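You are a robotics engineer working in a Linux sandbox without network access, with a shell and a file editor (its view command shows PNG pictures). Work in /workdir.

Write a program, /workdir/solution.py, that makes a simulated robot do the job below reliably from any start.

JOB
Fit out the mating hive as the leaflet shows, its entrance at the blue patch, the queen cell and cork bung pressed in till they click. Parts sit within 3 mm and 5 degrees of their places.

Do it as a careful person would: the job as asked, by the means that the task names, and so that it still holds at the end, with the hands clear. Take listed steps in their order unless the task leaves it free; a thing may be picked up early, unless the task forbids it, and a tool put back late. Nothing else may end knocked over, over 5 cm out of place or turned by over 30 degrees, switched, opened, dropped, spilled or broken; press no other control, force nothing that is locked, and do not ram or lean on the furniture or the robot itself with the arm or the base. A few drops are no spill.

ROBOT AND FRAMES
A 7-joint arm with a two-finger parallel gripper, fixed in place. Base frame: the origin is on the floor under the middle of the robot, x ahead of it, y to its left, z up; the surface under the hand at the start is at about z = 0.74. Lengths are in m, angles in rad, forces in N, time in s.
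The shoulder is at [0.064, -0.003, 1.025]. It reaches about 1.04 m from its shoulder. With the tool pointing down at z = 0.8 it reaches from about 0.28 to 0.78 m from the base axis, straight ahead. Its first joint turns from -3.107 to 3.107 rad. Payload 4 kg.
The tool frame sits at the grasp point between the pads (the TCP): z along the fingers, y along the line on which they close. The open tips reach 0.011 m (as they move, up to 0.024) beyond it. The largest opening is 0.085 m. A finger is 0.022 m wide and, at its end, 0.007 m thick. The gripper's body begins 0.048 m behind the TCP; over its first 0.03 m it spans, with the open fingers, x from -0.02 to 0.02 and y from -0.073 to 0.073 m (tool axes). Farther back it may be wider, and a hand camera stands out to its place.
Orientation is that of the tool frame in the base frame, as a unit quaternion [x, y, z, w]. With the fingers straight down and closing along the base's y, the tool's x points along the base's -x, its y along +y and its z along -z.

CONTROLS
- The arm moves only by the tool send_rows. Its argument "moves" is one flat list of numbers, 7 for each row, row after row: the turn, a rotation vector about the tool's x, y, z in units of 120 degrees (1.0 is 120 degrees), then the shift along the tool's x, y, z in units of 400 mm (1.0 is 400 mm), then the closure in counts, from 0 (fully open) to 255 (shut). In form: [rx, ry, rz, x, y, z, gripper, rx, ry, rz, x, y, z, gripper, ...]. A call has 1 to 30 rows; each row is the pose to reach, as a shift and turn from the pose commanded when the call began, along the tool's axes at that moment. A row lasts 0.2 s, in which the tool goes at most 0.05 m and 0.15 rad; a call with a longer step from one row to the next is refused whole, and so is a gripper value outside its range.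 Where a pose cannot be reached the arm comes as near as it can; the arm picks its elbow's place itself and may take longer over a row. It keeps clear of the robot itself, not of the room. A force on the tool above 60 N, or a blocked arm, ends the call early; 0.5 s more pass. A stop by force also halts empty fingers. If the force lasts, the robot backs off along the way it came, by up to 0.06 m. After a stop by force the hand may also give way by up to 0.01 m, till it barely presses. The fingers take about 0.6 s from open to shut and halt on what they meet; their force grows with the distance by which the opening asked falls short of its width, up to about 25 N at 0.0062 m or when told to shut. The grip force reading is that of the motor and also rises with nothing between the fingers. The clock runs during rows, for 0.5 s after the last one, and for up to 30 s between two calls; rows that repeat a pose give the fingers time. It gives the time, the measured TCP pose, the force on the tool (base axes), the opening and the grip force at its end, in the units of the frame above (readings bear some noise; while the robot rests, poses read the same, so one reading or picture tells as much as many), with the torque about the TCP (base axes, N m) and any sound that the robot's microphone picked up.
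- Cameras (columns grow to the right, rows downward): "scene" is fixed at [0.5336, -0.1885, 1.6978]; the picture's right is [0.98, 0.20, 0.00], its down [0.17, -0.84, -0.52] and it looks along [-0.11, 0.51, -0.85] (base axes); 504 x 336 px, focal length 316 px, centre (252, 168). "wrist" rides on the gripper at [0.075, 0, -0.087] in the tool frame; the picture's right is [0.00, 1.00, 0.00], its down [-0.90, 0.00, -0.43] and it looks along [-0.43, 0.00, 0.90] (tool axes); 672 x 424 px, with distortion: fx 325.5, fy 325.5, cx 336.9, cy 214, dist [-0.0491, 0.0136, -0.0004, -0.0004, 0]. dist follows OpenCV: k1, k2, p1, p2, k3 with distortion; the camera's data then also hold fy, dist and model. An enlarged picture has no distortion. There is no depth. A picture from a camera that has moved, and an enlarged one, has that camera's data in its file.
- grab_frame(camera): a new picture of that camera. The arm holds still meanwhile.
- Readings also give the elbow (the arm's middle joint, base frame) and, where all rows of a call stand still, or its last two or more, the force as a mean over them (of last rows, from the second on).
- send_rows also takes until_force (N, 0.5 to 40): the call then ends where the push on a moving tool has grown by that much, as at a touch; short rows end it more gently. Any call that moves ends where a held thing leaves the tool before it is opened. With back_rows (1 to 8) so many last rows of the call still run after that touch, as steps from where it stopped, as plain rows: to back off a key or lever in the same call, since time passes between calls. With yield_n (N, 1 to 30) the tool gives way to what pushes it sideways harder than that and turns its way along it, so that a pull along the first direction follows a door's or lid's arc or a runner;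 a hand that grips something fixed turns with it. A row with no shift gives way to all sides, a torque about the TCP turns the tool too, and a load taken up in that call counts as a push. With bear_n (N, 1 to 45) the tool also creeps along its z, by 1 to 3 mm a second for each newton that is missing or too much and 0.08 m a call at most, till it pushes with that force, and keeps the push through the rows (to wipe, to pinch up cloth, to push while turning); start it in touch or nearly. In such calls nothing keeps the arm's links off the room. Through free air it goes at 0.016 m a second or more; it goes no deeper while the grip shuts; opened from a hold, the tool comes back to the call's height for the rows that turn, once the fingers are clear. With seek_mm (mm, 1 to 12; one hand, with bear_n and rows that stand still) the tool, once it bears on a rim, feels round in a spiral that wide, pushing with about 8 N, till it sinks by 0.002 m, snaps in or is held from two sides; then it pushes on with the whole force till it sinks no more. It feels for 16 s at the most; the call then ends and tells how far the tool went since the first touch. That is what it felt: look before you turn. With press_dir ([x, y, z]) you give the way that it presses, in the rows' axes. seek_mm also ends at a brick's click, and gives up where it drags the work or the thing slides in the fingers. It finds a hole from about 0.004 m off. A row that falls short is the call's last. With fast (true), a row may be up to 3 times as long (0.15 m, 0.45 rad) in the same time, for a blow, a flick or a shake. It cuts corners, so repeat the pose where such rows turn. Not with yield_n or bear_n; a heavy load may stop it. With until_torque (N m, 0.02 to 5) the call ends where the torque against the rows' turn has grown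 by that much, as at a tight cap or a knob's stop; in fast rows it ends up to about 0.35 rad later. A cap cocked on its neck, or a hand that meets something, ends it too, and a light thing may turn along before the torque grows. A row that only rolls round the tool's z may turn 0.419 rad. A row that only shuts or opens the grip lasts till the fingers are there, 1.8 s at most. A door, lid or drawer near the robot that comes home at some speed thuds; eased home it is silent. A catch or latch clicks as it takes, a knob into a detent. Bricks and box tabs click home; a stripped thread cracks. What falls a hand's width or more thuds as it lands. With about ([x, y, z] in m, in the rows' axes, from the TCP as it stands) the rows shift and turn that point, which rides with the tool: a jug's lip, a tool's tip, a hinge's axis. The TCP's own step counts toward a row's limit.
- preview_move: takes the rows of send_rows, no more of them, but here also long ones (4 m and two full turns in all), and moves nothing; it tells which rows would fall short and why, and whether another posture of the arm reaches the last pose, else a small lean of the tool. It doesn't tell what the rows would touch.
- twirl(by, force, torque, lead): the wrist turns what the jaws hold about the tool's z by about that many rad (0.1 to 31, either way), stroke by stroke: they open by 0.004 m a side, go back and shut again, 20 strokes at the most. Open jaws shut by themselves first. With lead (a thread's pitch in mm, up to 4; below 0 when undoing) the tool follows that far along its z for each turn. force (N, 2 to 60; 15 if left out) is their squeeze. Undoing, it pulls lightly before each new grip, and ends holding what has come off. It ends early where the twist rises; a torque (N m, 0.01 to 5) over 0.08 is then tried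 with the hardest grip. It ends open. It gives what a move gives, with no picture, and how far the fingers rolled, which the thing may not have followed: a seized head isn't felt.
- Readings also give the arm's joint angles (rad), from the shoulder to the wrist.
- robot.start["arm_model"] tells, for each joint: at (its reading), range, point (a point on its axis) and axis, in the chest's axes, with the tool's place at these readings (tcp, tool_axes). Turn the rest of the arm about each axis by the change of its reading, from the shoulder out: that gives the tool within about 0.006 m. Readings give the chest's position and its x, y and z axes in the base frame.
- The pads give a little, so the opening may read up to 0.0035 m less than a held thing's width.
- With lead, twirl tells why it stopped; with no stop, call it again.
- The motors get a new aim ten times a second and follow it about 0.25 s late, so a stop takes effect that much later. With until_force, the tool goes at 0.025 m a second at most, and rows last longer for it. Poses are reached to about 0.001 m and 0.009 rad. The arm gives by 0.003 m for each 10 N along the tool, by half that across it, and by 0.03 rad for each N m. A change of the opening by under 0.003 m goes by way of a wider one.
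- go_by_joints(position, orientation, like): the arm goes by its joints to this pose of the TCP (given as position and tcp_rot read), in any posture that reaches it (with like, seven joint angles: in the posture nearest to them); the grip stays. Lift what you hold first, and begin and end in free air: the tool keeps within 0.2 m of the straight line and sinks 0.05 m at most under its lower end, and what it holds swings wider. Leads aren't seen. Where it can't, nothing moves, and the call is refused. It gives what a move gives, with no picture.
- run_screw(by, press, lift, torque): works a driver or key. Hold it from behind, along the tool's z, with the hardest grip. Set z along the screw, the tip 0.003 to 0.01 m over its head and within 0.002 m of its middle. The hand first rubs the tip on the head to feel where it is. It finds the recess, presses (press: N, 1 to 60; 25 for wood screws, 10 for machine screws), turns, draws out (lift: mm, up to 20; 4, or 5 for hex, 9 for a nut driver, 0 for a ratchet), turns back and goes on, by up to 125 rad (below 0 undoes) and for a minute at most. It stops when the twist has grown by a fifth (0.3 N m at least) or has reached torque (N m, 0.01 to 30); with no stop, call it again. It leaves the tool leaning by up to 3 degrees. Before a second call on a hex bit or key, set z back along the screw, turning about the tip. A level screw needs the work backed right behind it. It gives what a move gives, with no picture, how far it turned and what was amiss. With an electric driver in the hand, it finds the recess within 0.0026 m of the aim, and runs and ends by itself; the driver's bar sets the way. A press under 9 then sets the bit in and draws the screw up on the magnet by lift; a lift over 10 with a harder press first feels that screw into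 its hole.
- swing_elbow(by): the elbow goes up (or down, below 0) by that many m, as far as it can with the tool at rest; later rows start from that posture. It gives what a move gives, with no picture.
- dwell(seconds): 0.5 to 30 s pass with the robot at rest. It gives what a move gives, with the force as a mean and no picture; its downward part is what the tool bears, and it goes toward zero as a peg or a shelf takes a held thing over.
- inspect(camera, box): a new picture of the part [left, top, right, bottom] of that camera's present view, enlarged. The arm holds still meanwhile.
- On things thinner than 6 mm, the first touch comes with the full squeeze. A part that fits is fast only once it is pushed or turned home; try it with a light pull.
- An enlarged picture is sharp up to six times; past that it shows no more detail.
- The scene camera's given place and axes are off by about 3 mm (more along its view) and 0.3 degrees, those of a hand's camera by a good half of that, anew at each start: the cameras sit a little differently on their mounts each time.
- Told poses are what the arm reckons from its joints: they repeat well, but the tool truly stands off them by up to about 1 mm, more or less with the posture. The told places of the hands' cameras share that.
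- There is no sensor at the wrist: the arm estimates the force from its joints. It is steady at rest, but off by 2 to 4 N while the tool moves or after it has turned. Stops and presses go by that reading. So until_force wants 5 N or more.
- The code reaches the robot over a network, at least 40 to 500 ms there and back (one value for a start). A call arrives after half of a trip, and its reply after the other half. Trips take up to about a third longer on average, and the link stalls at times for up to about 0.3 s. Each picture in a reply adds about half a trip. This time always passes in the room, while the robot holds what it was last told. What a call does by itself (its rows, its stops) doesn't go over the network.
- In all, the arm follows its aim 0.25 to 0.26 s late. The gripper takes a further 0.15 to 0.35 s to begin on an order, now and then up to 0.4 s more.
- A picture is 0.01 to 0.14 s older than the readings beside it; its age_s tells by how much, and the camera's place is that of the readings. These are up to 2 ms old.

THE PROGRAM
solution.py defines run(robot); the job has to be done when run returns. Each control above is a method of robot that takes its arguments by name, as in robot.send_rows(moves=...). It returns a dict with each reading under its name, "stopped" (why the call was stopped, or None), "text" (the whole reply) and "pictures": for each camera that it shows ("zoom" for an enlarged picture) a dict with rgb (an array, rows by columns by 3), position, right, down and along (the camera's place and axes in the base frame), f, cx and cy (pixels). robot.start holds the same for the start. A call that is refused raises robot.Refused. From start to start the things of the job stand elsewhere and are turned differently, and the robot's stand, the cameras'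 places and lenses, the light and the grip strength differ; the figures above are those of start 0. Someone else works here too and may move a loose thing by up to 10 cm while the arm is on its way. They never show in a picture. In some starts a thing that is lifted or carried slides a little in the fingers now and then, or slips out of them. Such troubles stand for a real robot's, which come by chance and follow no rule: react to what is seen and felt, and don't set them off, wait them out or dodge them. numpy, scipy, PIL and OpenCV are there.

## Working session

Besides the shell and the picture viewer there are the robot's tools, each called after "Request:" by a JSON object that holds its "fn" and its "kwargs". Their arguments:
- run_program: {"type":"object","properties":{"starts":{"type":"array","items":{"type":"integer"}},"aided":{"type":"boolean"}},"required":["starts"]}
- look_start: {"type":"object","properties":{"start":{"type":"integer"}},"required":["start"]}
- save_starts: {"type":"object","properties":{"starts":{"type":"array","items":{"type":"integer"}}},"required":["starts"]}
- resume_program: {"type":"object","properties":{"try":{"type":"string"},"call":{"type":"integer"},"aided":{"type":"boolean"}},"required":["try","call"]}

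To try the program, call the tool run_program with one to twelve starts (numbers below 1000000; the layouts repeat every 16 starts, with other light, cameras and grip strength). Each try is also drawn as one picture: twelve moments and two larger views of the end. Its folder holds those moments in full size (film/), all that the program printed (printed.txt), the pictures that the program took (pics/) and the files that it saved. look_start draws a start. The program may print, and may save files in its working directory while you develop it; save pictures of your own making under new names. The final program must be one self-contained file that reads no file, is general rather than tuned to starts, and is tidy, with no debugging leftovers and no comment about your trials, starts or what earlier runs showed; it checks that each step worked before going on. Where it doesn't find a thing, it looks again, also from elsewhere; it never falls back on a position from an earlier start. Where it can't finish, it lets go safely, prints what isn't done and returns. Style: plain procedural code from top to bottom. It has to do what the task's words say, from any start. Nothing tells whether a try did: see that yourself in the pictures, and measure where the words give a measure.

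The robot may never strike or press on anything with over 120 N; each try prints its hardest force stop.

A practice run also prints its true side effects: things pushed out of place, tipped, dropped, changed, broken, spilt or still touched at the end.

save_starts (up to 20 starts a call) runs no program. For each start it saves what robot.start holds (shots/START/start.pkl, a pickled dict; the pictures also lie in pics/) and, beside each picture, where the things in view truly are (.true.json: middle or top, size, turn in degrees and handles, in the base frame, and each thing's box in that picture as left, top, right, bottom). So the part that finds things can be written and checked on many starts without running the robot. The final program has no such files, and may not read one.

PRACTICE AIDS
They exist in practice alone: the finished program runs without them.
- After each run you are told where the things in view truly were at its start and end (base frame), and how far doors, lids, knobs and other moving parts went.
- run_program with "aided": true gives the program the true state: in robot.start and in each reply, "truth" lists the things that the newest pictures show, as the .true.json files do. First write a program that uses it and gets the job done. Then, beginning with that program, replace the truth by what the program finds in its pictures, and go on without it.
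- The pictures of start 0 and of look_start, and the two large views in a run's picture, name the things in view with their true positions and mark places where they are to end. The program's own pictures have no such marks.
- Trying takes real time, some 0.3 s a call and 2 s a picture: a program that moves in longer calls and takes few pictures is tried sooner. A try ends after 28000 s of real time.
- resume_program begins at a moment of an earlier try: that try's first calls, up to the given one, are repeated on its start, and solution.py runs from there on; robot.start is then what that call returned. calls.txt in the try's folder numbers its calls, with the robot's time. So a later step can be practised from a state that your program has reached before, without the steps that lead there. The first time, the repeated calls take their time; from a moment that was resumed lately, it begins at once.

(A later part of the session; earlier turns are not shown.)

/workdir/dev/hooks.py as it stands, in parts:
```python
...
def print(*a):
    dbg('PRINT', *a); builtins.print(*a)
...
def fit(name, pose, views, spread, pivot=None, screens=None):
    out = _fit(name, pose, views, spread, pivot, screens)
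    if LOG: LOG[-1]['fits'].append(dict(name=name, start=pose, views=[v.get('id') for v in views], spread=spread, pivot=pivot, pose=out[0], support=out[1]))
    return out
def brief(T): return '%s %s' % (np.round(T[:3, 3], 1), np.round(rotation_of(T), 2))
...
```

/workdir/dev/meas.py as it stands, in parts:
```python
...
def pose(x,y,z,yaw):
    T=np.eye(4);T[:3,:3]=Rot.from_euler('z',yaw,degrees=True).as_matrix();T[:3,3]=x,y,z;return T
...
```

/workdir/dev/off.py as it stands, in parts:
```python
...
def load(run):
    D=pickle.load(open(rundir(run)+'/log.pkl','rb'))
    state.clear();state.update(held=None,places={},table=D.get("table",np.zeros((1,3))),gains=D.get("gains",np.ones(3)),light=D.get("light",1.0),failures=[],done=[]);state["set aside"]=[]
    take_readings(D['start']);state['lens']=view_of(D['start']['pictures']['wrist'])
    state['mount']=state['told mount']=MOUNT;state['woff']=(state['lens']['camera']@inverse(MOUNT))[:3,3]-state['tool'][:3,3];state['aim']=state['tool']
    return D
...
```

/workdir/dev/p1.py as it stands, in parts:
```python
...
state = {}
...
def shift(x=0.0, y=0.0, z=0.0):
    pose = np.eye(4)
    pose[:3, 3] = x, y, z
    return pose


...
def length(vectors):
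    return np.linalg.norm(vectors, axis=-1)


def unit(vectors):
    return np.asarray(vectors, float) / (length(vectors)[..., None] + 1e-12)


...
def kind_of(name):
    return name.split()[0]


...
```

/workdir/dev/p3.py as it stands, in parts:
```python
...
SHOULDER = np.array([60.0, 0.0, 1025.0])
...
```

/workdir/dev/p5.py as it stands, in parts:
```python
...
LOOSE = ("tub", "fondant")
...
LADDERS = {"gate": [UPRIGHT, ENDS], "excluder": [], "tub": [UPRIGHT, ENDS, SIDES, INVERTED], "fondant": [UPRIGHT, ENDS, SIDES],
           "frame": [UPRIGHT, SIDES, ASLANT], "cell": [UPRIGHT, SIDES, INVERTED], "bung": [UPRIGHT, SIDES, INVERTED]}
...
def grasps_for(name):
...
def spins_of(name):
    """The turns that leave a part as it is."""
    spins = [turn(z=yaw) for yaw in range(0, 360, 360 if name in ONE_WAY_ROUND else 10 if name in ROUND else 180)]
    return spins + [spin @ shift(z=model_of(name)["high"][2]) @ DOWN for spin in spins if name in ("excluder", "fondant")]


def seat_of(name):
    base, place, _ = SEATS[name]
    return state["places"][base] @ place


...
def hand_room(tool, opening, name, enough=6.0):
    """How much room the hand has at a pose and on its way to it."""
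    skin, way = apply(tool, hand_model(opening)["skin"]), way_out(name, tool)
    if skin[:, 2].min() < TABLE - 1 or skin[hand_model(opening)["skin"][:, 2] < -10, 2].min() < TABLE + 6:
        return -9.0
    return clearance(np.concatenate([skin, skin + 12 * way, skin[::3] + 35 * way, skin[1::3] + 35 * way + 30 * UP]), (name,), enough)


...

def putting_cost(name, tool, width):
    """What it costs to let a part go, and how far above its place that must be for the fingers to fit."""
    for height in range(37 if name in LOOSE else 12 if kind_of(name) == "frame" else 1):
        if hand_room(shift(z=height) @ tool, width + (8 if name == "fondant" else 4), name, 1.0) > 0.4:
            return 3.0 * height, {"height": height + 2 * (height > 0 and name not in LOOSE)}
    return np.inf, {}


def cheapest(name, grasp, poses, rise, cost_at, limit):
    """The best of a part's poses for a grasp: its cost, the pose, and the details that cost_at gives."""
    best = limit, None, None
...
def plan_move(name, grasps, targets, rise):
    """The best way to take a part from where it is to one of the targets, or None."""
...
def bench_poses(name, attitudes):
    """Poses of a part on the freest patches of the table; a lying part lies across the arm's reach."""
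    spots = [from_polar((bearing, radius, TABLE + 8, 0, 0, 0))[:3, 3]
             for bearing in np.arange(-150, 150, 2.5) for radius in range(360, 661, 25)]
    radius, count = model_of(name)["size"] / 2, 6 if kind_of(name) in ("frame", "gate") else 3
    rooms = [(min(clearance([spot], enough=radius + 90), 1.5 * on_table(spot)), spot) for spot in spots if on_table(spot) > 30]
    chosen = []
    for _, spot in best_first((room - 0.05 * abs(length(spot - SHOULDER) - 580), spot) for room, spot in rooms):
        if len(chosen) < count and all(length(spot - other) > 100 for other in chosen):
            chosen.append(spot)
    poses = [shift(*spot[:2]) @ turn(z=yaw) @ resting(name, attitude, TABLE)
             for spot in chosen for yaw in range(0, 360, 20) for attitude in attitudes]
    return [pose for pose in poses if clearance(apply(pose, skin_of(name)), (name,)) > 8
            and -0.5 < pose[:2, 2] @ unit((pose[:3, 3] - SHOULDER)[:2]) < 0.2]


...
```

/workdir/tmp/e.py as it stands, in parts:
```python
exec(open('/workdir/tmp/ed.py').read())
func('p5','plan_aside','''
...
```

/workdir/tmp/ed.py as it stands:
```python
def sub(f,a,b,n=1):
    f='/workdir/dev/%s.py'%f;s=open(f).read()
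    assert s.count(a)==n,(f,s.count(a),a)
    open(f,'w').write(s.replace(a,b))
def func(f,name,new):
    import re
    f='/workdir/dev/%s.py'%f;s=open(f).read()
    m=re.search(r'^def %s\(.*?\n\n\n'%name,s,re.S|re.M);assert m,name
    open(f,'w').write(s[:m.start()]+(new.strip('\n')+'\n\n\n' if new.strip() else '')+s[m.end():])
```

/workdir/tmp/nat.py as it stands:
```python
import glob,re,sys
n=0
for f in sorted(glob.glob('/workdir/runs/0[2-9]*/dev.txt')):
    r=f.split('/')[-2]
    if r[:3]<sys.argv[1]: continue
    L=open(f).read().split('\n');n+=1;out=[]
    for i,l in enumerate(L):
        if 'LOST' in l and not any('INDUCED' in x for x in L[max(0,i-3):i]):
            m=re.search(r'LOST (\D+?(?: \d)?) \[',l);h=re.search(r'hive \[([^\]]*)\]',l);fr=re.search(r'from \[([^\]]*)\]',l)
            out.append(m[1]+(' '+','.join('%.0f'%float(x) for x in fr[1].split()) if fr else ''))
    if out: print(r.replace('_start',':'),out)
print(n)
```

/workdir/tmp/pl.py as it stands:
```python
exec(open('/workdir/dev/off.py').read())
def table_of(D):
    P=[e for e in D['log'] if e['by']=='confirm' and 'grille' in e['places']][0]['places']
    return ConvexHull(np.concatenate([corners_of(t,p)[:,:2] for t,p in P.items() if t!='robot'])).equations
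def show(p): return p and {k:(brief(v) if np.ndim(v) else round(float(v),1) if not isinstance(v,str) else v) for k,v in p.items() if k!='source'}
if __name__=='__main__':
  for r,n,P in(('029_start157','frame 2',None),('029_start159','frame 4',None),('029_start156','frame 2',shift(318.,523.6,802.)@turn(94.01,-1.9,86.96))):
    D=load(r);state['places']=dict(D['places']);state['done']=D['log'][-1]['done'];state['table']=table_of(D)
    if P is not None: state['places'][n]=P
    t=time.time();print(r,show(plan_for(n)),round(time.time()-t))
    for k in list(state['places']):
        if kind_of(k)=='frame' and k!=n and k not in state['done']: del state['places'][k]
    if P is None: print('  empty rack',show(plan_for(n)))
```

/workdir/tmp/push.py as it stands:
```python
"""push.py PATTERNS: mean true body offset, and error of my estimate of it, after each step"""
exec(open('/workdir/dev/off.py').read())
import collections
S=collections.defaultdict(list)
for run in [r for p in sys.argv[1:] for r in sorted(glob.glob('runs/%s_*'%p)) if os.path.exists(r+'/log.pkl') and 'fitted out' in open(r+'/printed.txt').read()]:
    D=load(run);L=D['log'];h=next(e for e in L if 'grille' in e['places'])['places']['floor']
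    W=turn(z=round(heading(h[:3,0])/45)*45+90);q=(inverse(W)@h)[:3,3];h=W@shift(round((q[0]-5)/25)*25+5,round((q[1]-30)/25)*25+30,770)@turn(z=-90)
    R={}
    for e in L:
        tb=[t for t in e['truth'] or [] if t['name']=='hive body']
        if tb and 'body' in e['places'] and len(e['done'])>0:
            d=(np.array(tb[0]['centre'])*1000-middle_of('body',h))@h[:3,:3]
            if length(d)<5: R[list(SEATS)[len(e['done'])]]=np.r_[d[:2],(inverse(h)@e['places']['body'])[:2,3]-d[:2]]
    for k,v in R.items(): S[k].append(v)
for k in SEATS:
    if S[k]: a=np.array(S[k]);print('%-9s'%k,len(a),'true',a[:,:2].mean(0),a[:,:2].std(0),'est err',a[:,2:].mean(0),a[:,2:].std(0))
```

View /workdir/tmp/a.png

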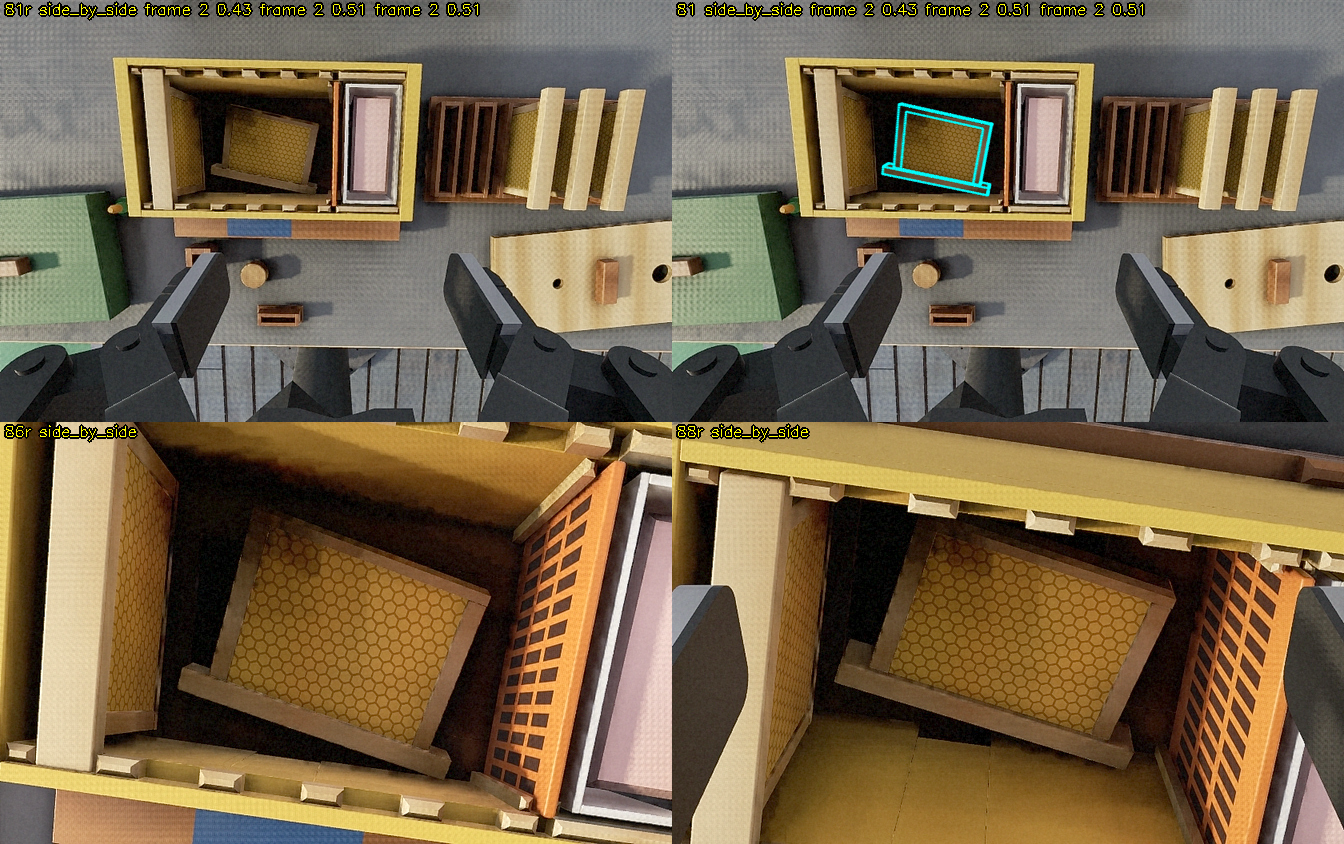

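```bash
cd /workdir && export OMP_NUM_THREADS=1 OPENBLAS_NUM_THREADS=1; cat > tmp/t.py <<'E'
__name__='x';exec(open('/workdir/tmp/pl.py').read())
D=load('041_start182');state['places']=dict(D['places']);state['done']=D['log'][-1]['done']
n='fondant';P=state['places'];print(brief(P[n]))
rungs=[bench_poses(n,a) for a in LADDERS[n]];print([len(r) for r in rungs])
for k,r in enumerate(rungs):
    t=time.time();print(k,show(plan_move(n,grasps_for(n),r,45)),time.time()-t)
for g in grasps_for(n):
    if g['width']==80:
        s=cheapest(n,g,[P[n]@sp for sp in spins_of(n)],45,taking_cost,1000)
        p=cheapest(n,g,rungs[1],45,putting_cost,1000)
        print(brief(g['pose']),round(s[0]),s[2],round(p[0]),p[2],[round(hand_room(P[n]@sp@g['pose'],85,n),1) for sp in spins_of(n)])
E
python3 tmp/t.py; python3 tmp/nat.py 041; python3 tmp/acc.py 041;python3 tmp/push.py 041
```

```text
[179.08 440.06 758.43] [-116.39   20.91  116.14]
[28, 10, 8]
0 None 1.3408877849578857
1 None 1.492767333984375
2 {'pose': '[ 10.5 -25.   40. ] [-69.28 -69.28  69.28]', 'width': 80.0, 'cost': 12.4, 'name': 'fondant', 'target': '[367.63 276.57 758.  ] [-31.3  -85.99 -31.3 ]', 'opening': 85.0, 'room': 6.0, 'height': 0.0} 0.17708635330200195
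[ -1.7  -27.91  40.  ] [-89.84   6.28  -6.28] 1000 None 5 {'height': 0} [-9.0, -9.0, -9.0, -9.0]
[  1.7  -27.91  40.  ] [-89.84  -6.28   6.28] 1000 None 5 {'height': 0} [-9.0, -9.0, -9.0, -9.0]
[ -3.29 -29.05  40.  ] [-89.36  12.56 -12.56] 1000 None 10 {'height': 0} [-9.0, -9.0, -9.0, -9.0]
[  3.29 -29.05  40.  ] [-89.36 -12.56  12.56] 1000 None 10 {'height': 0} [-9.0, -9.0, -9.0, -9.0]
[ -4.75 -29.89  40.  ] [-88.56  18.82 -18.82] 1000 None 15 {'height': 0} [-9.0, -9.0, -9.0, -9.0]
[  4.75 -29.89  40.  ] [-88.56 -18.82  18.82] 1000 None 33 {'height': 6} [-9.0, -9.0, -9.0, -9.0]
[ -6.06 -30.43  40.  ] [-87.44  25.07 -25.07] 1000 None 20 {'height': 0} [-9.0, -9.0, -9.0, -9.0]
[  6.06 -30.43  40.  ] [-87.44 -25.07  25.07] 1000 None 38 {'height': 0} [-9.0, 6.0, -9.0, np.float64(-17.8)]
[ -7.21 -30.65  40.  ] [-85.99  31.3  -31.3 ] 1000 None 34 {'height': 0} [-9.0, -9.0, -9.0, -9.0]
[  7.21 -30.65  40.  ] [-85.99 -31.3   31.3 ] 1000 None 190 {'height': 32} [-9.0, 6.0, -9.0, np.float64(-12.6)]
[ -8.19 -30.54  40.  ] [-84.22  37.5  -37.5 ] 1000 None 73 {'height': 11} [np.float64(-19.0), -9.0, 6.0, -9.0]
[  8.19 -30.54  40.  ] [-84.22 -37.5   37.5 ] 1000 None 1000 None [-9.0, 6.0, -9.0, np.float64(-6.8)]
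[ -8.99 -30.11  40.  ] [-82.11  43.66 -43.66] 32 {'opening': 85, 'room': 6.0} 1000 None [np.float64(-4.3), -9.0, 6.0, -9.0]
[  8.99 -30.11  40.  ] [-82.11 -43.66  43.66] 21 {'opening': 85, 'room': 6.0} 1000 None [-9.0, 6.0, -9.0, np.float64(-4.3)]
[-10.21 -27.86  40.  ] [-75.73  58.11 -58.11] 18 {'opening': 85, 'room': 6.0} 1000 None [np.float64(-1.2), -9.0, 6.0, -9.0]
[ 10.21 -27.86  40.  ] [-75.73 -58.11  58.11] 10 {'opening': 85, 'room': 6.0} 1000 None [-9.0, 6.0, -9.0, np.float64(-1.2)]
[-10.5 -25.   40. ] [-69.28  69.28 -69.28] 9 {'opening': 85, 'room': 6.0} 1000 None [np.float64(1.1), -9.0, 6.0, -9.0]
[ 10.5 -25.   40. ] [-69.28 -69.28  69.28] 0 {'opening': 85, 'room': 6.0} 1000 None [-9.0, 6.0, -9.0, np.float64(1.1)]
[  0.  -26.5  40. ] [-90.  -0.  -0.] 1000 None 0 {'height': 0} [-9.0, -9.0, -9.0, -9.0]
[-1.7  27.91 40.  ] [89.84  6.28  6.28] 1000 None 5 {'height': 0} [-9.0, -9.0, -9.0, -9.0]
[ 1.7  27.91 40.  ] [89.84 -6.28 -6.28] 1000 None 5 {'height': 0} [-9.0, -9.0, -9.0, -9.0]
[-3.29 29.05 40.  ] [89.36 12.56 12.56] 1000 None 10 {'height': 0} [-9.0, -9.0, -9.0, -9.0]
[ 3.29 29.05 40.  ] [ 89.36 -12.56 -12.56] 1000 None 10 {'height': 0} [-9.0, -9.0, -9.0, -9.0]
[-4.75 29.89 40.  ] [88.56 18.82 18.82] 1000 None 15 {'height': 0} [-9.0, -9.0, -9.0, -9.0]
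[ 4.75 29.89 40.  ] [ 88.56 -18.82 -18.82] 1000 None 33 {'height': 6} [-9.0, -9.0, -9.0, -9.0]
[-6.06 30.43 40.  ] [87.44 25.07 25.07] 1000 None 20 {'height': 0} [-9.0, -9.0, -9.0, -9.0]
[ 6.06 30.43 40.  ] [ 87.44 -25.07 -25.07] 1000 None 38 {'height': 0} [-9.0, np.float64(-17.8), -9.0, 6.0]
[-7.21 30.65 40.  ] [85.99 31.3  31.3 ] 1000 None 34 {'height': 0} [-9.0, -9.0, -9.0, -9.0]
[ 7.21 30.65 40.  ] [ 85.99 -31.3  -31.3 ] 1000 None 1000 None [-9.0, np.float64(-12.6), -9.0, 6.0]
[-8.19 30.54 40.  ] [84.22 37.5  37.5 ] 1000 None 73 {'height': 11} [6.0, -9.0, np.float64(-19.0), -9.0]
[ 8.19 30.54 40.  ] [ 84.22 -37.5  -37.5 ] 1000 None 1000 None [-9.0, np.float64(-6.8), -9.0, 6.0]
[-8.99 30.11 40.  ] [82.11 43.66 43.66] 32 {'opening': 85, 'room': 6.0} 1000 None [6.0, -9.0, np.float64(-4.3), -9.0]
[ 8.99 30.11 40.  ] [ 82.11 -43.66 -43.66] 21 {'opening': 85, 'room': 6.0} 1000 None [-9.0, np.float64(-4.3), -9.0, 6.0]
[-10.21  27.86  40.  ] [75.73 58.11 58.11] 18 {'opening': 85, 'room': 6.0} 1000 None [6.0, -9.0, np.float64(-1.2), -9.0]
[10.21 27.86 40.  ] [ 75.73 -58.11 -58.11] 10 {'opening': 85, 'room': 6.0} 1000 None [-9.0, np.float64(-1.2), -9.0, 6.0]
[-10.5  25.   40. ] [69.28 69.28 69.28] 9 {'opening': 85, 'room': 6.0} 1000 None [6.0, -9.0, np.float64(1.1), -9.0]
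[10.5 25.  40. ] [ 69.28 -69.28 -69.28] 0 {'opening': 85, 'room': 6.0} 1000 None [-9.0, np.float64(1.1), -9.0, 6.0]
[ 0.  26.5 40. ] [90.  0.  0.] 1000 None 0 {'height': 0} [-9.0, -9.0, -9.0, -9.0]
041:177 ['frame 4 -0,0,28', 'frame 5 -5,-12,83', 'cell -160,129,469', 'cell -173,-38,-85']
041:178 ['frame 3 -308,2,67']
041:179 ['frame 2 -176,18,140']
041:182 ['tub -1,-1,35', 'fondant -2,19,150']
041:183 ['frame 3 -270,10,140']
041:185 ['tub 0,-0,30']
12
est      n 10 mean [-0.8  0.1  0. ] sd [0.6 0.6] max [1.5 1.2 0.3] >2.5: 0 >3: 0 | vs body max [1.3 1.6] >2.5: 0 >3: 0 []
est0     n 10 mean [-0.  -0.3  0.2] sd [0.6 0.5] max [1.2 1.3 0.8] >2.5: 0 >3: 0 | vs body max [2.1 1.6] >2.5: 0 >3: 0 []
grille   n 10 mean [-0.3  0.1 -0.5] sd [0.6 0.5] max [1.5 1.2 0.5] >2.5: 0 >3: 0 | vs body max [1.8 2. ] >2.5: 0 >3: 0 []
body     n 10 mean [-0.8  0.1  0. ] sd [0.4 0.7] max [1.1 1.2 0. ] >2.5: 0 >3: 0 | vs body max [0. 0.] >2.5: 0 >3: 0 []
gate     n 10 mean [-0.4  0.1  0. ] sd [0.5 0.5] max [1.3 1.2 0. ] >2.5: 0 >3: 0 | vs body max [1.1 0.8] >2.5: 0 >3: 0 []
excluder n 10 mean [-0.7  0.2  0. ] sd [0.6 0.7] max [1.5 1.2 0. ] >2.5: 0 >3: 0 | vs body max [1.  1.4] >2.5: 0 >3: 0 []
tub      n 10 mean [-1.   0.3  0. ] sd [0.9 0.9] max [2.1 1.9 0. ] >2.5: 0 >3: 0 | vs body max [1.2 2. ] >2.5: 0 >3: 0 []
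fondant  n 10 mean [-1.   0.6  0. ] sd [1.1 0.7] max [3. 2. 0.] >2.5: 1 >3: 1 | vs body max [2. 2.] >2.5: 0 >3: 0 ['041_181']
frame    n 50 mean [-1. -0.  0.] sd [0.6 0.6] max [2.1 1.1 0. ] >2.5: 0 >3: 0 | vs body max [1.6 1.5] >2.5: 0 >3: 0 []
crown    n 10 mean [-1.  -0.5  0. ] sd [0.5 0.8] max [1.8 2.  0. ] >2.5: 1 >3: 0 | vs body max [1.4 1.5] >2.5: 0 >3: 0 []
cell     n 10 mean [-1.1 -0.5  0. ] sd [0.6 0.8] max [1.8 2.  0. ] >2.5: 1 >3: 0 | vs body max [1.4 1.5] >2.5: 0 >3: 0 []
bung     n 10 mean [-0.9 -0.5  0. ] sd [0.5 1. ] max [1.6 2.5 0. ] >2.5: 1 >3: 1 | vs body max [1.2 1.5] >2.5: 0 >3: 0 ['041_187']
roof     n 10 mean [-1.1  0.3  0. ] sd [0.9 0.7] max [2. 2. 0.] >2.5: 0 >3: 0 | vs body max [2. 1.] >2.5: 0 >3: 0 | vs crown [2. 2.] []
body      10 true [-0.22 -0.  ] [0.47 0.25] est err [ 0.22 -0.02] [0.58 0.45]
gate      10 true [-0.15  0.27] [0.49 0.46] est err [ 0.2  -0.12] [0.6  0.47]
excluder  10 true [-0.22  0.2 ] [0.47 0.47] est err [ 0.1  -0.17] [0.48 0.58]
tub       10 true [-0.29  0.13] [0.54 0.5 ] est err [ 0.16 -0.11] [0.46 0.51]
fondant   10 true [-0.32  0.2 ] [0.52 0.47] est err [ 0.09 -0.27] [0.47 0.48]
frame 1   10 true [-0.7   0.34] [0.53 0.55] est err [ 0.52 -0.28] [0.69 0.46]
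frame 2   10 true [-0.84  0.34] [0.34 0.55] est err [ 0.48 -0.11] [0.74 0.43]
frame 3   10 true [-0.84  0.34] [0.34 0.55] est err [ 0.15 -0.12] [0.48 0.37]
frame 4   10 true [-0.84  0.34] [0.34 0.55] est err [ 0.05 -0.08] [0.46 0.41]
frame 5   10 true [-0.84  0.34] [0.34 0.55] est err [-0.07 -0.22] [0.51 0.42]
crown     10 true [-0.84  0.14] [0.34 0.63] est err [-0.07 -0.02] [0.51 0.77]
cell      10 true [-0.84  0.14] [0.34 0.63] est err [-0.07 -0.02] [0.51 0.77]
bung      10 true [-0.77  0.07] [0.35 0.72] est err [-0.14  0.05] [0.51 0.72]
roof      10 true [-0.77  0.07] [0.35 0.72] est err [-0.14  0.05] [0.51 0.72]
```

```bash
cd /workdir; for r in runs/040_* runs/041_*; do echo -n "${r#runs/}: "; grep -E 'SEATED (tub|fondant)|PLAN (fondant|frame 1) ' $r/dev.txt | sed -E 's/.*PLAN.*/|/; s/.*SEATED (.)[a-z]* \[ *([-0-9.]+) +([-0-9.]+) +[-0-9. ]+\] \[[-0-9. ]* ([-0-9.]+) *\].*/\1(\2,\3)/' | tr '\n' ' ' | cut -c1-260; echo; done; export OMP_NUM_THREADS=1; python3 - <<'E'
import pickle,numpy as np
np.set_printoptions(precision=1,suppress=True)
C=pickle.load(open('/workdir/tmp/acc.pkl','rb'))
for r,R in C.items():
    if '/04' in r: print(r[5:], 'body',R['body'][:2],'tub-body',(R['tub']-R['body'])[:2],'f-body',(R['fondant']-R['body'])[:2],'f-tub %.1f f-floor %.1f'%(np.linalg.norm((R['fondant']-R['tub'])[:2]),np.linalg.norm(R['fondant'][:2])))
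E
```

```text
040_start160: t(0.8,-0.3) | t(-0.6,0.5) f(-0.8,-0.4) | t(0.4,0.3) f(0.,-0.4) 

040_start161: t(0.3,-0.3) | t(-0.6,0.5) f(-0.8,-0.8) | t(-0.8,0.6) f(-0.8,-1.2) t(-0.2,0.5) f(-0.,1.2) 

040_start162: t(-1.2,-0.7) t(0.4,-0.7) | t(-0.2,-0.1) f(0.,-0.8) | t(0.8,-0.6) f(1.2,-0.4) 

040_start163: t(-0.7,-1.5) t(0.1,-0.5) | t(-1.1,-0.4) f(-2.,-1.2) t(-0.8,-0.4) f(-2.4,-0.4) t(-0.6,-0.) f(-2.4,0.) t(-0.6,0.3) f(-2.,0.4) t(-0.5,0.5) f(-1.6,1.2) | t(-1.3,0.6) f(-2.,0.4) t(-0.5,-0.6) f(-1.6,0.8) t(-0.3,-0.3) f(-1.2,1.6) t(-0.3,-0.1) f(0.,-1.2) 

040_start164: t(-0.1,0.8) | t(-0.1,1.2) f(-0.,-0.4) | t(-0.1,1.1) f(0.,-0.8) 

040_start165: t(0.9,-0.6) | t(0.5,0.5) f(4.,3.6) t(0.3,0.6) f(0.,2.) t(0.4,0.7) f(0.,0.8) | | t(1.7,1.4) f(1.2,0.4) t(-0.6,-0.4) f(-1.6,0.) 

040_start166: t(-0.5,1.7) t(-0.5,0.) | t(-1.2,0.2) f(0.,-0.) | t(0.3,0.1) f(1.6,0.) t(0.2,0.6) f(3.2,2.) t(0.1,0.9) f(-0.4,-0.8) 

040_start167: t(-1.2,0.5) t(-0.9,-0.3) | t(-1.4,-0.3) f(-0.8,-0.8) t(-0.1,-0.3) f(0.,-0.4) | | t(0.8,-0.3) f(1.6,-0.4) t(1.2,0.5) f(1.6,1.2) t(1.2,0.7) f(1.6,2.) t(1.2,1.) f(-0.4,0.) 

040_start168: t(0.5,-1.5) t(-0.2,-0.6) | t(-0.8,-0.8) f(-0.8,0.) | t(-0.8,-0.5) f(-0.8,-0.) 

040_start170: t(1.1,-1.5) t(0.1,-0.6) | t(-2.3,-1.9) f(-6.,-8.) t(-0.8,-0.8) f(-5.2,-5.6) t(-0.8,-0.7) f(0.,-0.4) | t(-0.5,-1.1) f(0.8,-0.8) t(-1.8,-0.5) f(-1.2,-0.) t(-0.3,-0.5) f(0.4,-0.) 

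040_start172: t(0.4,-0.5) | | t(-0.3,0.1) f(0.,-0.4) | t(-0.2,-0.1) f(-0.,-0.4) 

040_start175: t(-0.9,-0.3) | t(-1.1,0.1) f(-0.4,-0.4) | t(0.9,-0.4) f(1.6,-0.4) t(1.1,0.7) f(1.6,0.8) t(1.1,1.) f(1.2,1.6) t(1.1,1.2) f(1.6,2.4) t(1.1,1.6) f(0.4,0.) 

041_start176: t(-0.5,1.7) t(-0.5,-0.5) | t(-1.7,-0.7) f(-5.2,-0.8) t(0.1,-0.6) f(-3.2,0.) t(-0.,-0.3) f(-2.8,1.6) t(0.1,-0.) f(0.4,-0.4) | t(0.,-1.1) f(-0.,-2.) t(0.5,-0.7) f(0.8,0.) 

041_start177: t(0.3,0.2) | t(0.3,0.5) f(0.,0.4) | t(0.9,0.2) f(0.8,0.4) 

041_start178: t(0.8,-0.1) | t(-1.7,0.4) f(-5.2,0.8) t(-0.3,0.1) f(-3.6,1.6) t(-0.3,0.3) f(-1.2,0.4) | t(-0.2,0.5) f(-0.8,0.) 

041_start179: t(-1.1,-1.) t(0.2,-0.3) | t(0.1,-0.3) f(0.4,0.) | 

041_start180: t(1.2,-0.1) | t(1.3,-0.1) f(0.4,0.4) | t(1.8,-0.5) f(1.6,0.4) t(-0.2,0.2) f(-1.2,0.4) 

041_start181: t(0.5,-1.3) | t(0.4,-1.1) f(-0.4,-0.4) | t(1.4,-2.1) f(0.4,-1.2) t(-0.7,-0.2) f(-2.4,0.4) t(-0.5,0.) f(-1.6,0.8) 

041_start182: t(0.2,0.5) | | | | | | | | | | | | | | 

041_start183: t(-2.3,0.7) t(-0.,0.4) | t(-0.6,0.4) f(0.,-0.4) | t(-0.2,-0.2) f(0.8,-1.6) t(0.1,-0.3) f(0.4,0.4) 

041_start184: t(-3.2,1.8) t(0.1,0.2) | t(-1.5,0.4) f(-5.6,-0.4) t(0.4,-0.4) f(-4.4,-0.8) t(0.1,-0.3) f(1.6,-0.4) | t(0.,-0.3) f(1.6,-0.8) t(0.2,0.) f(2.,0.) t(0.1,0.3) f(1.2,0.4) 

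041_start185: t(0.6,0.9) | t(0.7,0.6) f(0.4,0.4) | t(0.8,0.9) f(0.8,0.4) 

041_start186: t(-0.2,-0.8) | t(-0.3,-0.7) f(-0.4,0.) | t(0.1,-0.5) f(-0.,-0.) 

041_start187: t(-0.5,-1.6) t(-0.4,-0.8) | t(-0.4,-0.8) f(-0.4,-0.4) | t(0.3,-0.5) f(0.4,0.4) 

040_start160 body [0.3 0.5] tub-body [0.6 0.7] f-body [-0.1 -0.1] f-tub 1.0 f-floor 0.5
040_start161 body [ 1.2 -0.9] tub-body [-1.5  1.4] f-body [-0.8  2.1] f-tub 1.0 f-floor 1.3
040_start162 body [-1.  1.] tub-body [ 0.7 -1. ] f-body [0.7 0. ] f-tub 1.0 f-floor 1.0
040_start163 body [ 1.  -0.2] tub-body [-1.5 -0.1] f-body [-0.1 -1.5] f-tub 2.0 f-floor 1.9
040_start164 body [1.2 0.5] tub-body [-0.8  0.7] f-body [-0.1 -0.1] f-tub 1.0 f-floor 1.2
040_start165 body [-1.  1.] tub-body [-1.3 -1. ] f-body [-1.3  0. ] f-tub 1.0 f-floor 2.5
040_start166 body [-0.6 -0.9] tub-body [-0.1  1.4] f-body [-2.2 -0.8] f-tub 3.0 f-floor 3.3
040_start167 body [-1.1 -0.4] tub-body [1.3 1.4] f-body [-0.1 -0.1] f-tub 2.0 f-floor 1.3
040_start168 body [1. 1.] tub-body [-1.3 -1. ] f-body [-1.3  0. ] f-tub 1.0 f-floor 1.0
040_start170 body [0. 1.] tub-body [-1.3 -1. ] f-body [0.7 0. ] f-tub 2.2 f-floor 1.2
040_start172 body [1.5 0.3] tub-body [-0.8 -0.8] f-body [-0.1 -0.1] f-tub 1.0 f-floor 1.5
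040_start175 body [-1.1 -0.4] tub-body [1.3 1.4] f-body [-0.1 -0.1] f-tub 2.0 f-floor 1.3
041_start176 body [-1.1  0.5] tub-body [ 0.2 -1.5] f-body [ 0.2 -0.1] f-tub 1.4 f-floor 1.0
041_start177 body [-0.9  1.2] tub-body [0.9 0.7] f-body [ 0.2 -0.1] f-tub 1.0 f-floor 1.4
041_start178 body [-1. -1.] tub-body [0. 2.] f-body [-1.  2.] f-tub 1.0 f-floor 2.2
041_start180 body [-0.9 -0.2] tub-body [-1.2 -0.1] f-body [-1.2 -0.1] f-tub 0.0 f-floor 2.1
041_start181 body [-1.  1.] tub-body [-1.  0.] f-body [-2.  1.] f-tub 1.4 f-floor 3.6
041_start183 body [-0.4  0.3] tub-body [-1.2 -0.1] f-body [-0.5  0.7] f-tub 1.0 f-floor 1.3
041_start184 body [-1.  0.] tub-body [0. 1.] f-body [2. 1.] f-tub 2.0 f-floor 1.4
041_start185 body [ 0.  -0.2] tub-body [0.9 0.7] f-body [ 0.2 -0.1] f-tub 1.0 f-floor 0.3
041_start186 body [-1.  0.] tub-body [ 0. -1.] f-body [0. 0.] f-tub 1.0 f-floor 1.0
041_start187 body [-0.4 -1.1] tub-body [-0.5  0.7] f-body [-0.5  0.7] f-tub 0.0 f-floor 1.0
```

```bash
cd /workdir && export OMP_NUM_THREADS=1 OPENBLAS_NUM_THREADS=1 && diff -q dev/p5.py bak/c041/p5.py; diff -q dev/p6.py bak/c041/p6.py; python3 - <<'E'
exec(open('/workdir/tmp/ed.py').read())
func('p5','putting_cost','''
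def putting_cost(name, tool, width):
    """What it costs to let a part go, and how far above its seat that must be for the fingers to fit."""
    in_hive = length((tool - seat_of(name))[:2, 3]) < 75
    highest = in_hive * (36 if name in LOOSE else 11 if kind_of(name) == "frame" else 0)
    for height in range(highest + 1):
        if hand_room(shift(z=height) @ tool, width + (8 if in_hive and name == "fondant" else 4), name, 1.0) > 0.4:
            return 3.0 * height, {"height": height + 2 * (height > 0 and name not in LOOSE)}
    return np.inf, {}
''')
sub('p5','''"""Poses of a part on the freest patches of the table; a lying part lies across the arm's reach."""''','''"""Poses of a part on the freest patches of the table; a slim part that lies there lies across the arm's reach."""''')
sub('p5','''6 if kind_of(name) in ("frame", "gate") else 3''','''6 if kind_of(name) in ("frame", "gate", *LOOSE) else 3''')
sub('p5','''            and -0.5 < pose[:2, 2] @ unit((pose[:3, 3] - SHOULDER)[:2]) < 0.2]''','''            and (name in LOOSE or -0.5 < pose[:2, 2] @ unit((pose[:3, 3] - SHOULDER)[:2]) < 0.2)]''')
E
(timeout 560 python3 tmp/mc.py 0 20 fondant > tmp/mc1.txt 2>&1 & timeout 560 python3 tmp/mc.py 0 20 tub > tmp/mc2.txt 2>&1; wait); cat tmp/mc1.txt tmp/mc2.txt | cut -c1-200
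```

```text
ok 0 fondant lay 13 [  53. -193.] tilt 90 ['0/6.0/c146'] 4s
ok 1 fondant lay 7 [  74. -169.] tilt 0 ['0/6.0/c92'] 3s
ok 2 fondant lay 13 [ 135. -231.] tilt 90 ['90/6.0/c68', '0/6.0/c145'] 16s
ok 3 fondant lay 12 [ 120. -165.] tilt 0 ['0/6.0/c90'] 2s
ok 4 fondant lay 11 [ 105. -212.] tilt 90 ['90/6.0/c12', '90/6.0/c67', '0/6.0/c146'] 22s
ok 5 fondant lay 10 [ 151. -176.] tilt 90 ['90/6.0/c67', '0/6.0/c147'] 21s
ok 6 fondant lay 7 [  80. -196.] tilt 90 ['0/6.0/c87', '0/6.0/c91'] 15s
ok 7 fondant lay 15 [ 118. -170.] tilt 90 ['90/6.0/c101', '0/6.0/c146'] 10s
ok 8 fondant lay 11 [ 144. -146.] tilt 90 ['0/5.4/c145'] 3s
ok 9 fondant lay 6 [  17. -172.] tilt 90 ['0/6.0/c146'] 2s
ok 10 fondant lay 12 [  55. -166.] tilt 90 ['90/2.5/c124', '0/6.0/c89', '0/6.0/c92'] 91s
ok 11 fondant lay 2 [ 114. -175.] tilt 90 ['90/6.0/c132', '0/6.0/c188'] 14s
ok 12 fondant lay 9 [ 101. -200.] tilt 90 ['90/6.0/c68', '0/6.0/c150'] 14s
ok 13 fondant lay 14 [  19. -158.] tilt 90 ['0/6.0/c145'] 1s
ok 14 fondant lay 2 [ 121. -180.] tilt 0 ['0/6.0/c91'] 2s
ok 15 fondant lay 14 [  54. -192.] tilt 90 ['90/6.0/c67', '0/6.0/c151'] 17s
ok 16 fondant lay 8 [  81. -178.] tilt 90 ['0/6.0/c84', '0/6.0/c90'] 16s
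ok 17 fondant lay 11 [ 135. -227.] tilt 0 ['0/6.0/c90'] 2s
ok 18 fondant lay 14 [  50. -197.] tilt 90 ['0/6.0/c145'] 1s
ok 19 fondant lay 9 [  89. -191.] tilt 90 ['90/6.0/c68', '0/6.0/c150'] 15s
ok 0 tub lay 13 [ 113. -219.] tilt 0 ['0/2.2/c74'] 4s
ok 1 tub lay 7 [ 131. -156.] tilt 90 ['0/6.0/c118'] 1s
ok 2 tub lay 13 [ 145. -164.] tilt 90 ['0/6.0/c136'] 1s
ok 3 tub lay 12 [ 175. -145.] tilt 90 ['0/6.0/c119'] 1s
NONE 4 tub lay 11 [268. 126.] tilt 90 [] 10s
ok 5 tub lay 10 [ 207. -178.] tilt 90 ['0/6.0/c182'] 2s
NONE 6 tub lay 7 [ 133. -203.] tilt 90 [] 21s
ok 7 tub lay 15 [ 246. -206.] tilt 90 ['0/6.0/c119'] 1s
NONE 8 tub lay 11 [271. 119.] tilt 90 [] 11s
ok 9 tub lay 6 [ 148. -220.] tilt 90 ['0/6.0/c93', '0/6.0/c64'] 10s
ok 10 tub lay 12 [ 169. -209.] tilt 90 ['0/6.0/c117'] 0s
ok 11 tub lay 2 [ 150. -190.] tilt 90 ['0/6.0/c251'] 2s
ok 12 tub lay 9 [ 154. -222.] tilt 0 ['0/6.0/c64'] 3s
NONE 13 tub lay 14 [ 138. -211.] tilt 90 [] 21s
ok 14 tub lay 2 [ 143. -174.] tilt 90 ['0/6.0/c256'] 1s
ok 15 tub lay 14 [ 138. -174.] tilt 90 ['0/6.0/c182'] 1s
ok 16 tub lay 8 [ 171. -190.] tilt 90 ['0/6.0/c86', '0/6.0/c65'] 8s
ok 17 tub lay 11 [239. 139.] tilt 90 ['90/6.0/c19', '0/6.0/c117'] 2s
ok 18 tub lay 14 [ 161. -174.] tilt 0 ['0/6.0/c64'] 3s
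ok 19 tub lay 9 [ 141. -181.] tilt 90 ['0/4.5/c138'] 0s
```

```bash
cd /workdir && export OMP_NUM_THREADS=1 OPENBLAS_NUM_THREADS=1 && cat dev/hooks.py dev/e12.py; grep -n 'spread_in\|spreads_for' dev/p*.py
```

```text
# ---- development hooks
import pickle, builtins, traceback
LOG = []
TRUTH = {}
class Spy:
    def __init__(s, robot): s.r = robot; s.start = robot.start; s.Refused = robot.Refused; s.n = 0; s.last = None
    def __getattr__(s, k):
        def call(**kw):
            s.n += 1
            try: r = getattr(s.r, k)(**kw); s.last = r
            except s.Refused as e:
                s.n -= 1; dbg('REFUSED', k, e); raise
            if 'clock' in r: TRUTH['clock'] = r['clock']
            if r.get('truth'): TRUTH['now'] = r['truth']
            extra = [l for l in r['text'].split('\n') if l.split(':')[0] not in ('clock','position','tcp_rot','wrist_force','torque','opening','grip_force','joint angles','elbow','chest position','chest axes',"joints allow a turn about the tool's z of")]
            extra = [l for l in extra if 'as much as was asked' not in l and 'mean' not in l[:40]]
            if extra and k not in ('inspect', 'grab_frame'): dbg('   >>', k, extra)
            return r
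        return call
def dbg(*a):
    with open('dev.txt', 'a') as f: builtins.print('[%s %.0fs p%d]' % (getattr(state.get('robot'), 'n', ''), TRUTH.get('clock', 0), len(LOG) - 1), *a, file=f)
def print(*a):
    dbg('PRINT', *a); builtins.print(*a)
_snap = snap
def snap(*a, **k):
    v = _snap(*a, **k); r = state['robot'].last
    import sys
    LOG.append(dict(new=1, n=state['robot'].n, picture=dict(r['pictures']['zoom'], rgb=None, jpg=cv2.imencode('.jpg', r['pictures']['zoom']['rgb'], [cv2.IMWRITE_JPEG_QUALITY, 98, cv2.IMWRITE_JPEG_SAMPLING_FACTOR, cv2.IMWRITE_JPEG_SAMPLING_FACTOR_444])[1]), clock=TRUTH.get('clock'), truth=r.get('truth'), tool=v['tool'], mount=state['mount'], opening=state['opening'],
                    places=dict(state['places']), done=list(state['done']), held=state['held'], by=sys._getframe(1).f_code.co_name, fits=[]))
    v['id'] = len(LOG) - 1
    if False:
        n = state['held'][0]
        enlarged('scene', view_of(state['robot'].start['pictures']['scene']), np.r_[corners_of(n, v['tool'] @ state['held'][1]), corners_of(n, seat_of(n))], 25)
        z = state['robot'].last['pictures']['zoom']
        LOG[-1]['scene'] = dict(z, rgb=None, jpg=cv2.imencode('.jpg', z['rgb'], [cv2.IMWRITE_JPEG_QUALITY, 98, cv2.IMWRITE_JPEG_SAMPLING_FACTOR, cv2.IMWRITE_JPEG_SAMPLING_FACTOR_444])[1]); LOG[-1]['elbow'] = state['reply']['elbow']
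    return v
_fit = fit
def fit(name, pose, views, spread, pivot=None, screens=None):
    out = _fit(name, pose, views, spread, pivot, screens)
    if LOG: LOG[-1]['fits'].append(dict(name=name, start=pose, views=[v.get('id') for v in views], spread=spread, pivot=pivot, pose=out[0], support=out[1]))
    return out
def brief(T): return '%s %s' % (np.round(T[:3, 3], 1), np.round(rotation_of(T), 2))
_run = run
def run(robot):
    np.set_printoptions(suppress=True, precision=2, linewidth=200)
    try: _run(Spy(robot))
    except Exception: builtins.print(traceback.format_exc())
    finally:
        import resource; u = resource.getrusage(0); dbg('USAGE', u.ru_maxrss // 1024, 'MB', round(u.ru_utime), 's cpu')
        pickle.dump(dict(log=LOG, start=dict(robot.start), places=state.get('places'), mount=state.get('mount'), gains=state.get('gains'), light=state.get('light'), table=state.get('table')), open('log.pkl', 'wb'))
# induced drops with real recovery
DROP = {'armed': None, 'rng': None}
P_DROP = dict(grille=.1, body=.1, gate=.35, excluder=.2, tub=.2, fondant=.2, frame=.35, crown=.1, cell=.15, bung=.15, roof=.1)
_send = send
def send(poses, **options):
    if DROP['armed'] is not None and state["held"] and not options:
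        k = DROP['armed']
        if k >= len(poses) - 1:
            DROP['armed'] = max(0, k - len(poses)); return _send(poses, **options)
        DROP['armed'] = None
        moves = []; poses = (poses + poses[-1:] * 3)[:min(k, 26) + 3]
        for i, pose in enumerate(poses):
            step = inverse(state["aim"]) @ pose
            moves += [*(rotation_of(step) / 120), *(step[:3, 3] / 400), state["closure"] if i < len(poses) - 3 else max(0, 255 * (1 - (state["opening"] + 5) / 85))]
        order("send_rows", moves=[float(v) for v in moves])
        state["aim"] = poses[-1] if not state["reply"]["stopped"] else state["tool"]
        dbg('INDUCED', state["held"][0], k)
        grip(0)
        return "lost"
    return _send(poses, **options)
_install = install
def install(name):
    if DROP['rng'] is None: DROP['rng'] = np.random.default_rng(int(state["robot"].start["pictures"]["wrist"]["rgb"].sum()))
    armed = DROP['rng'].random() < P_DROP[kind_of(name)]
    DROP['armed'] = int(DROP['rng'].integers(0, 20)) if armed else None
    ok = _install(name)
    dbg('RESULT', name, 'dropped' if armed and DROP['armed'] is None else 'plain', ok)
    if not ok: DROP.setdefault('bad', []).append(name)
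    return ok or name in ('grille', 'gate', 'cell', 'bung') or kind_of(name) in ('excluder', 'fondant', 'frame') and (
        name not in state["places"] or abs(apply(inverse(state["places"]["body"]), middle_of(name, state["places"][name]))[:2] / (150, 90)).max() > 1)
```

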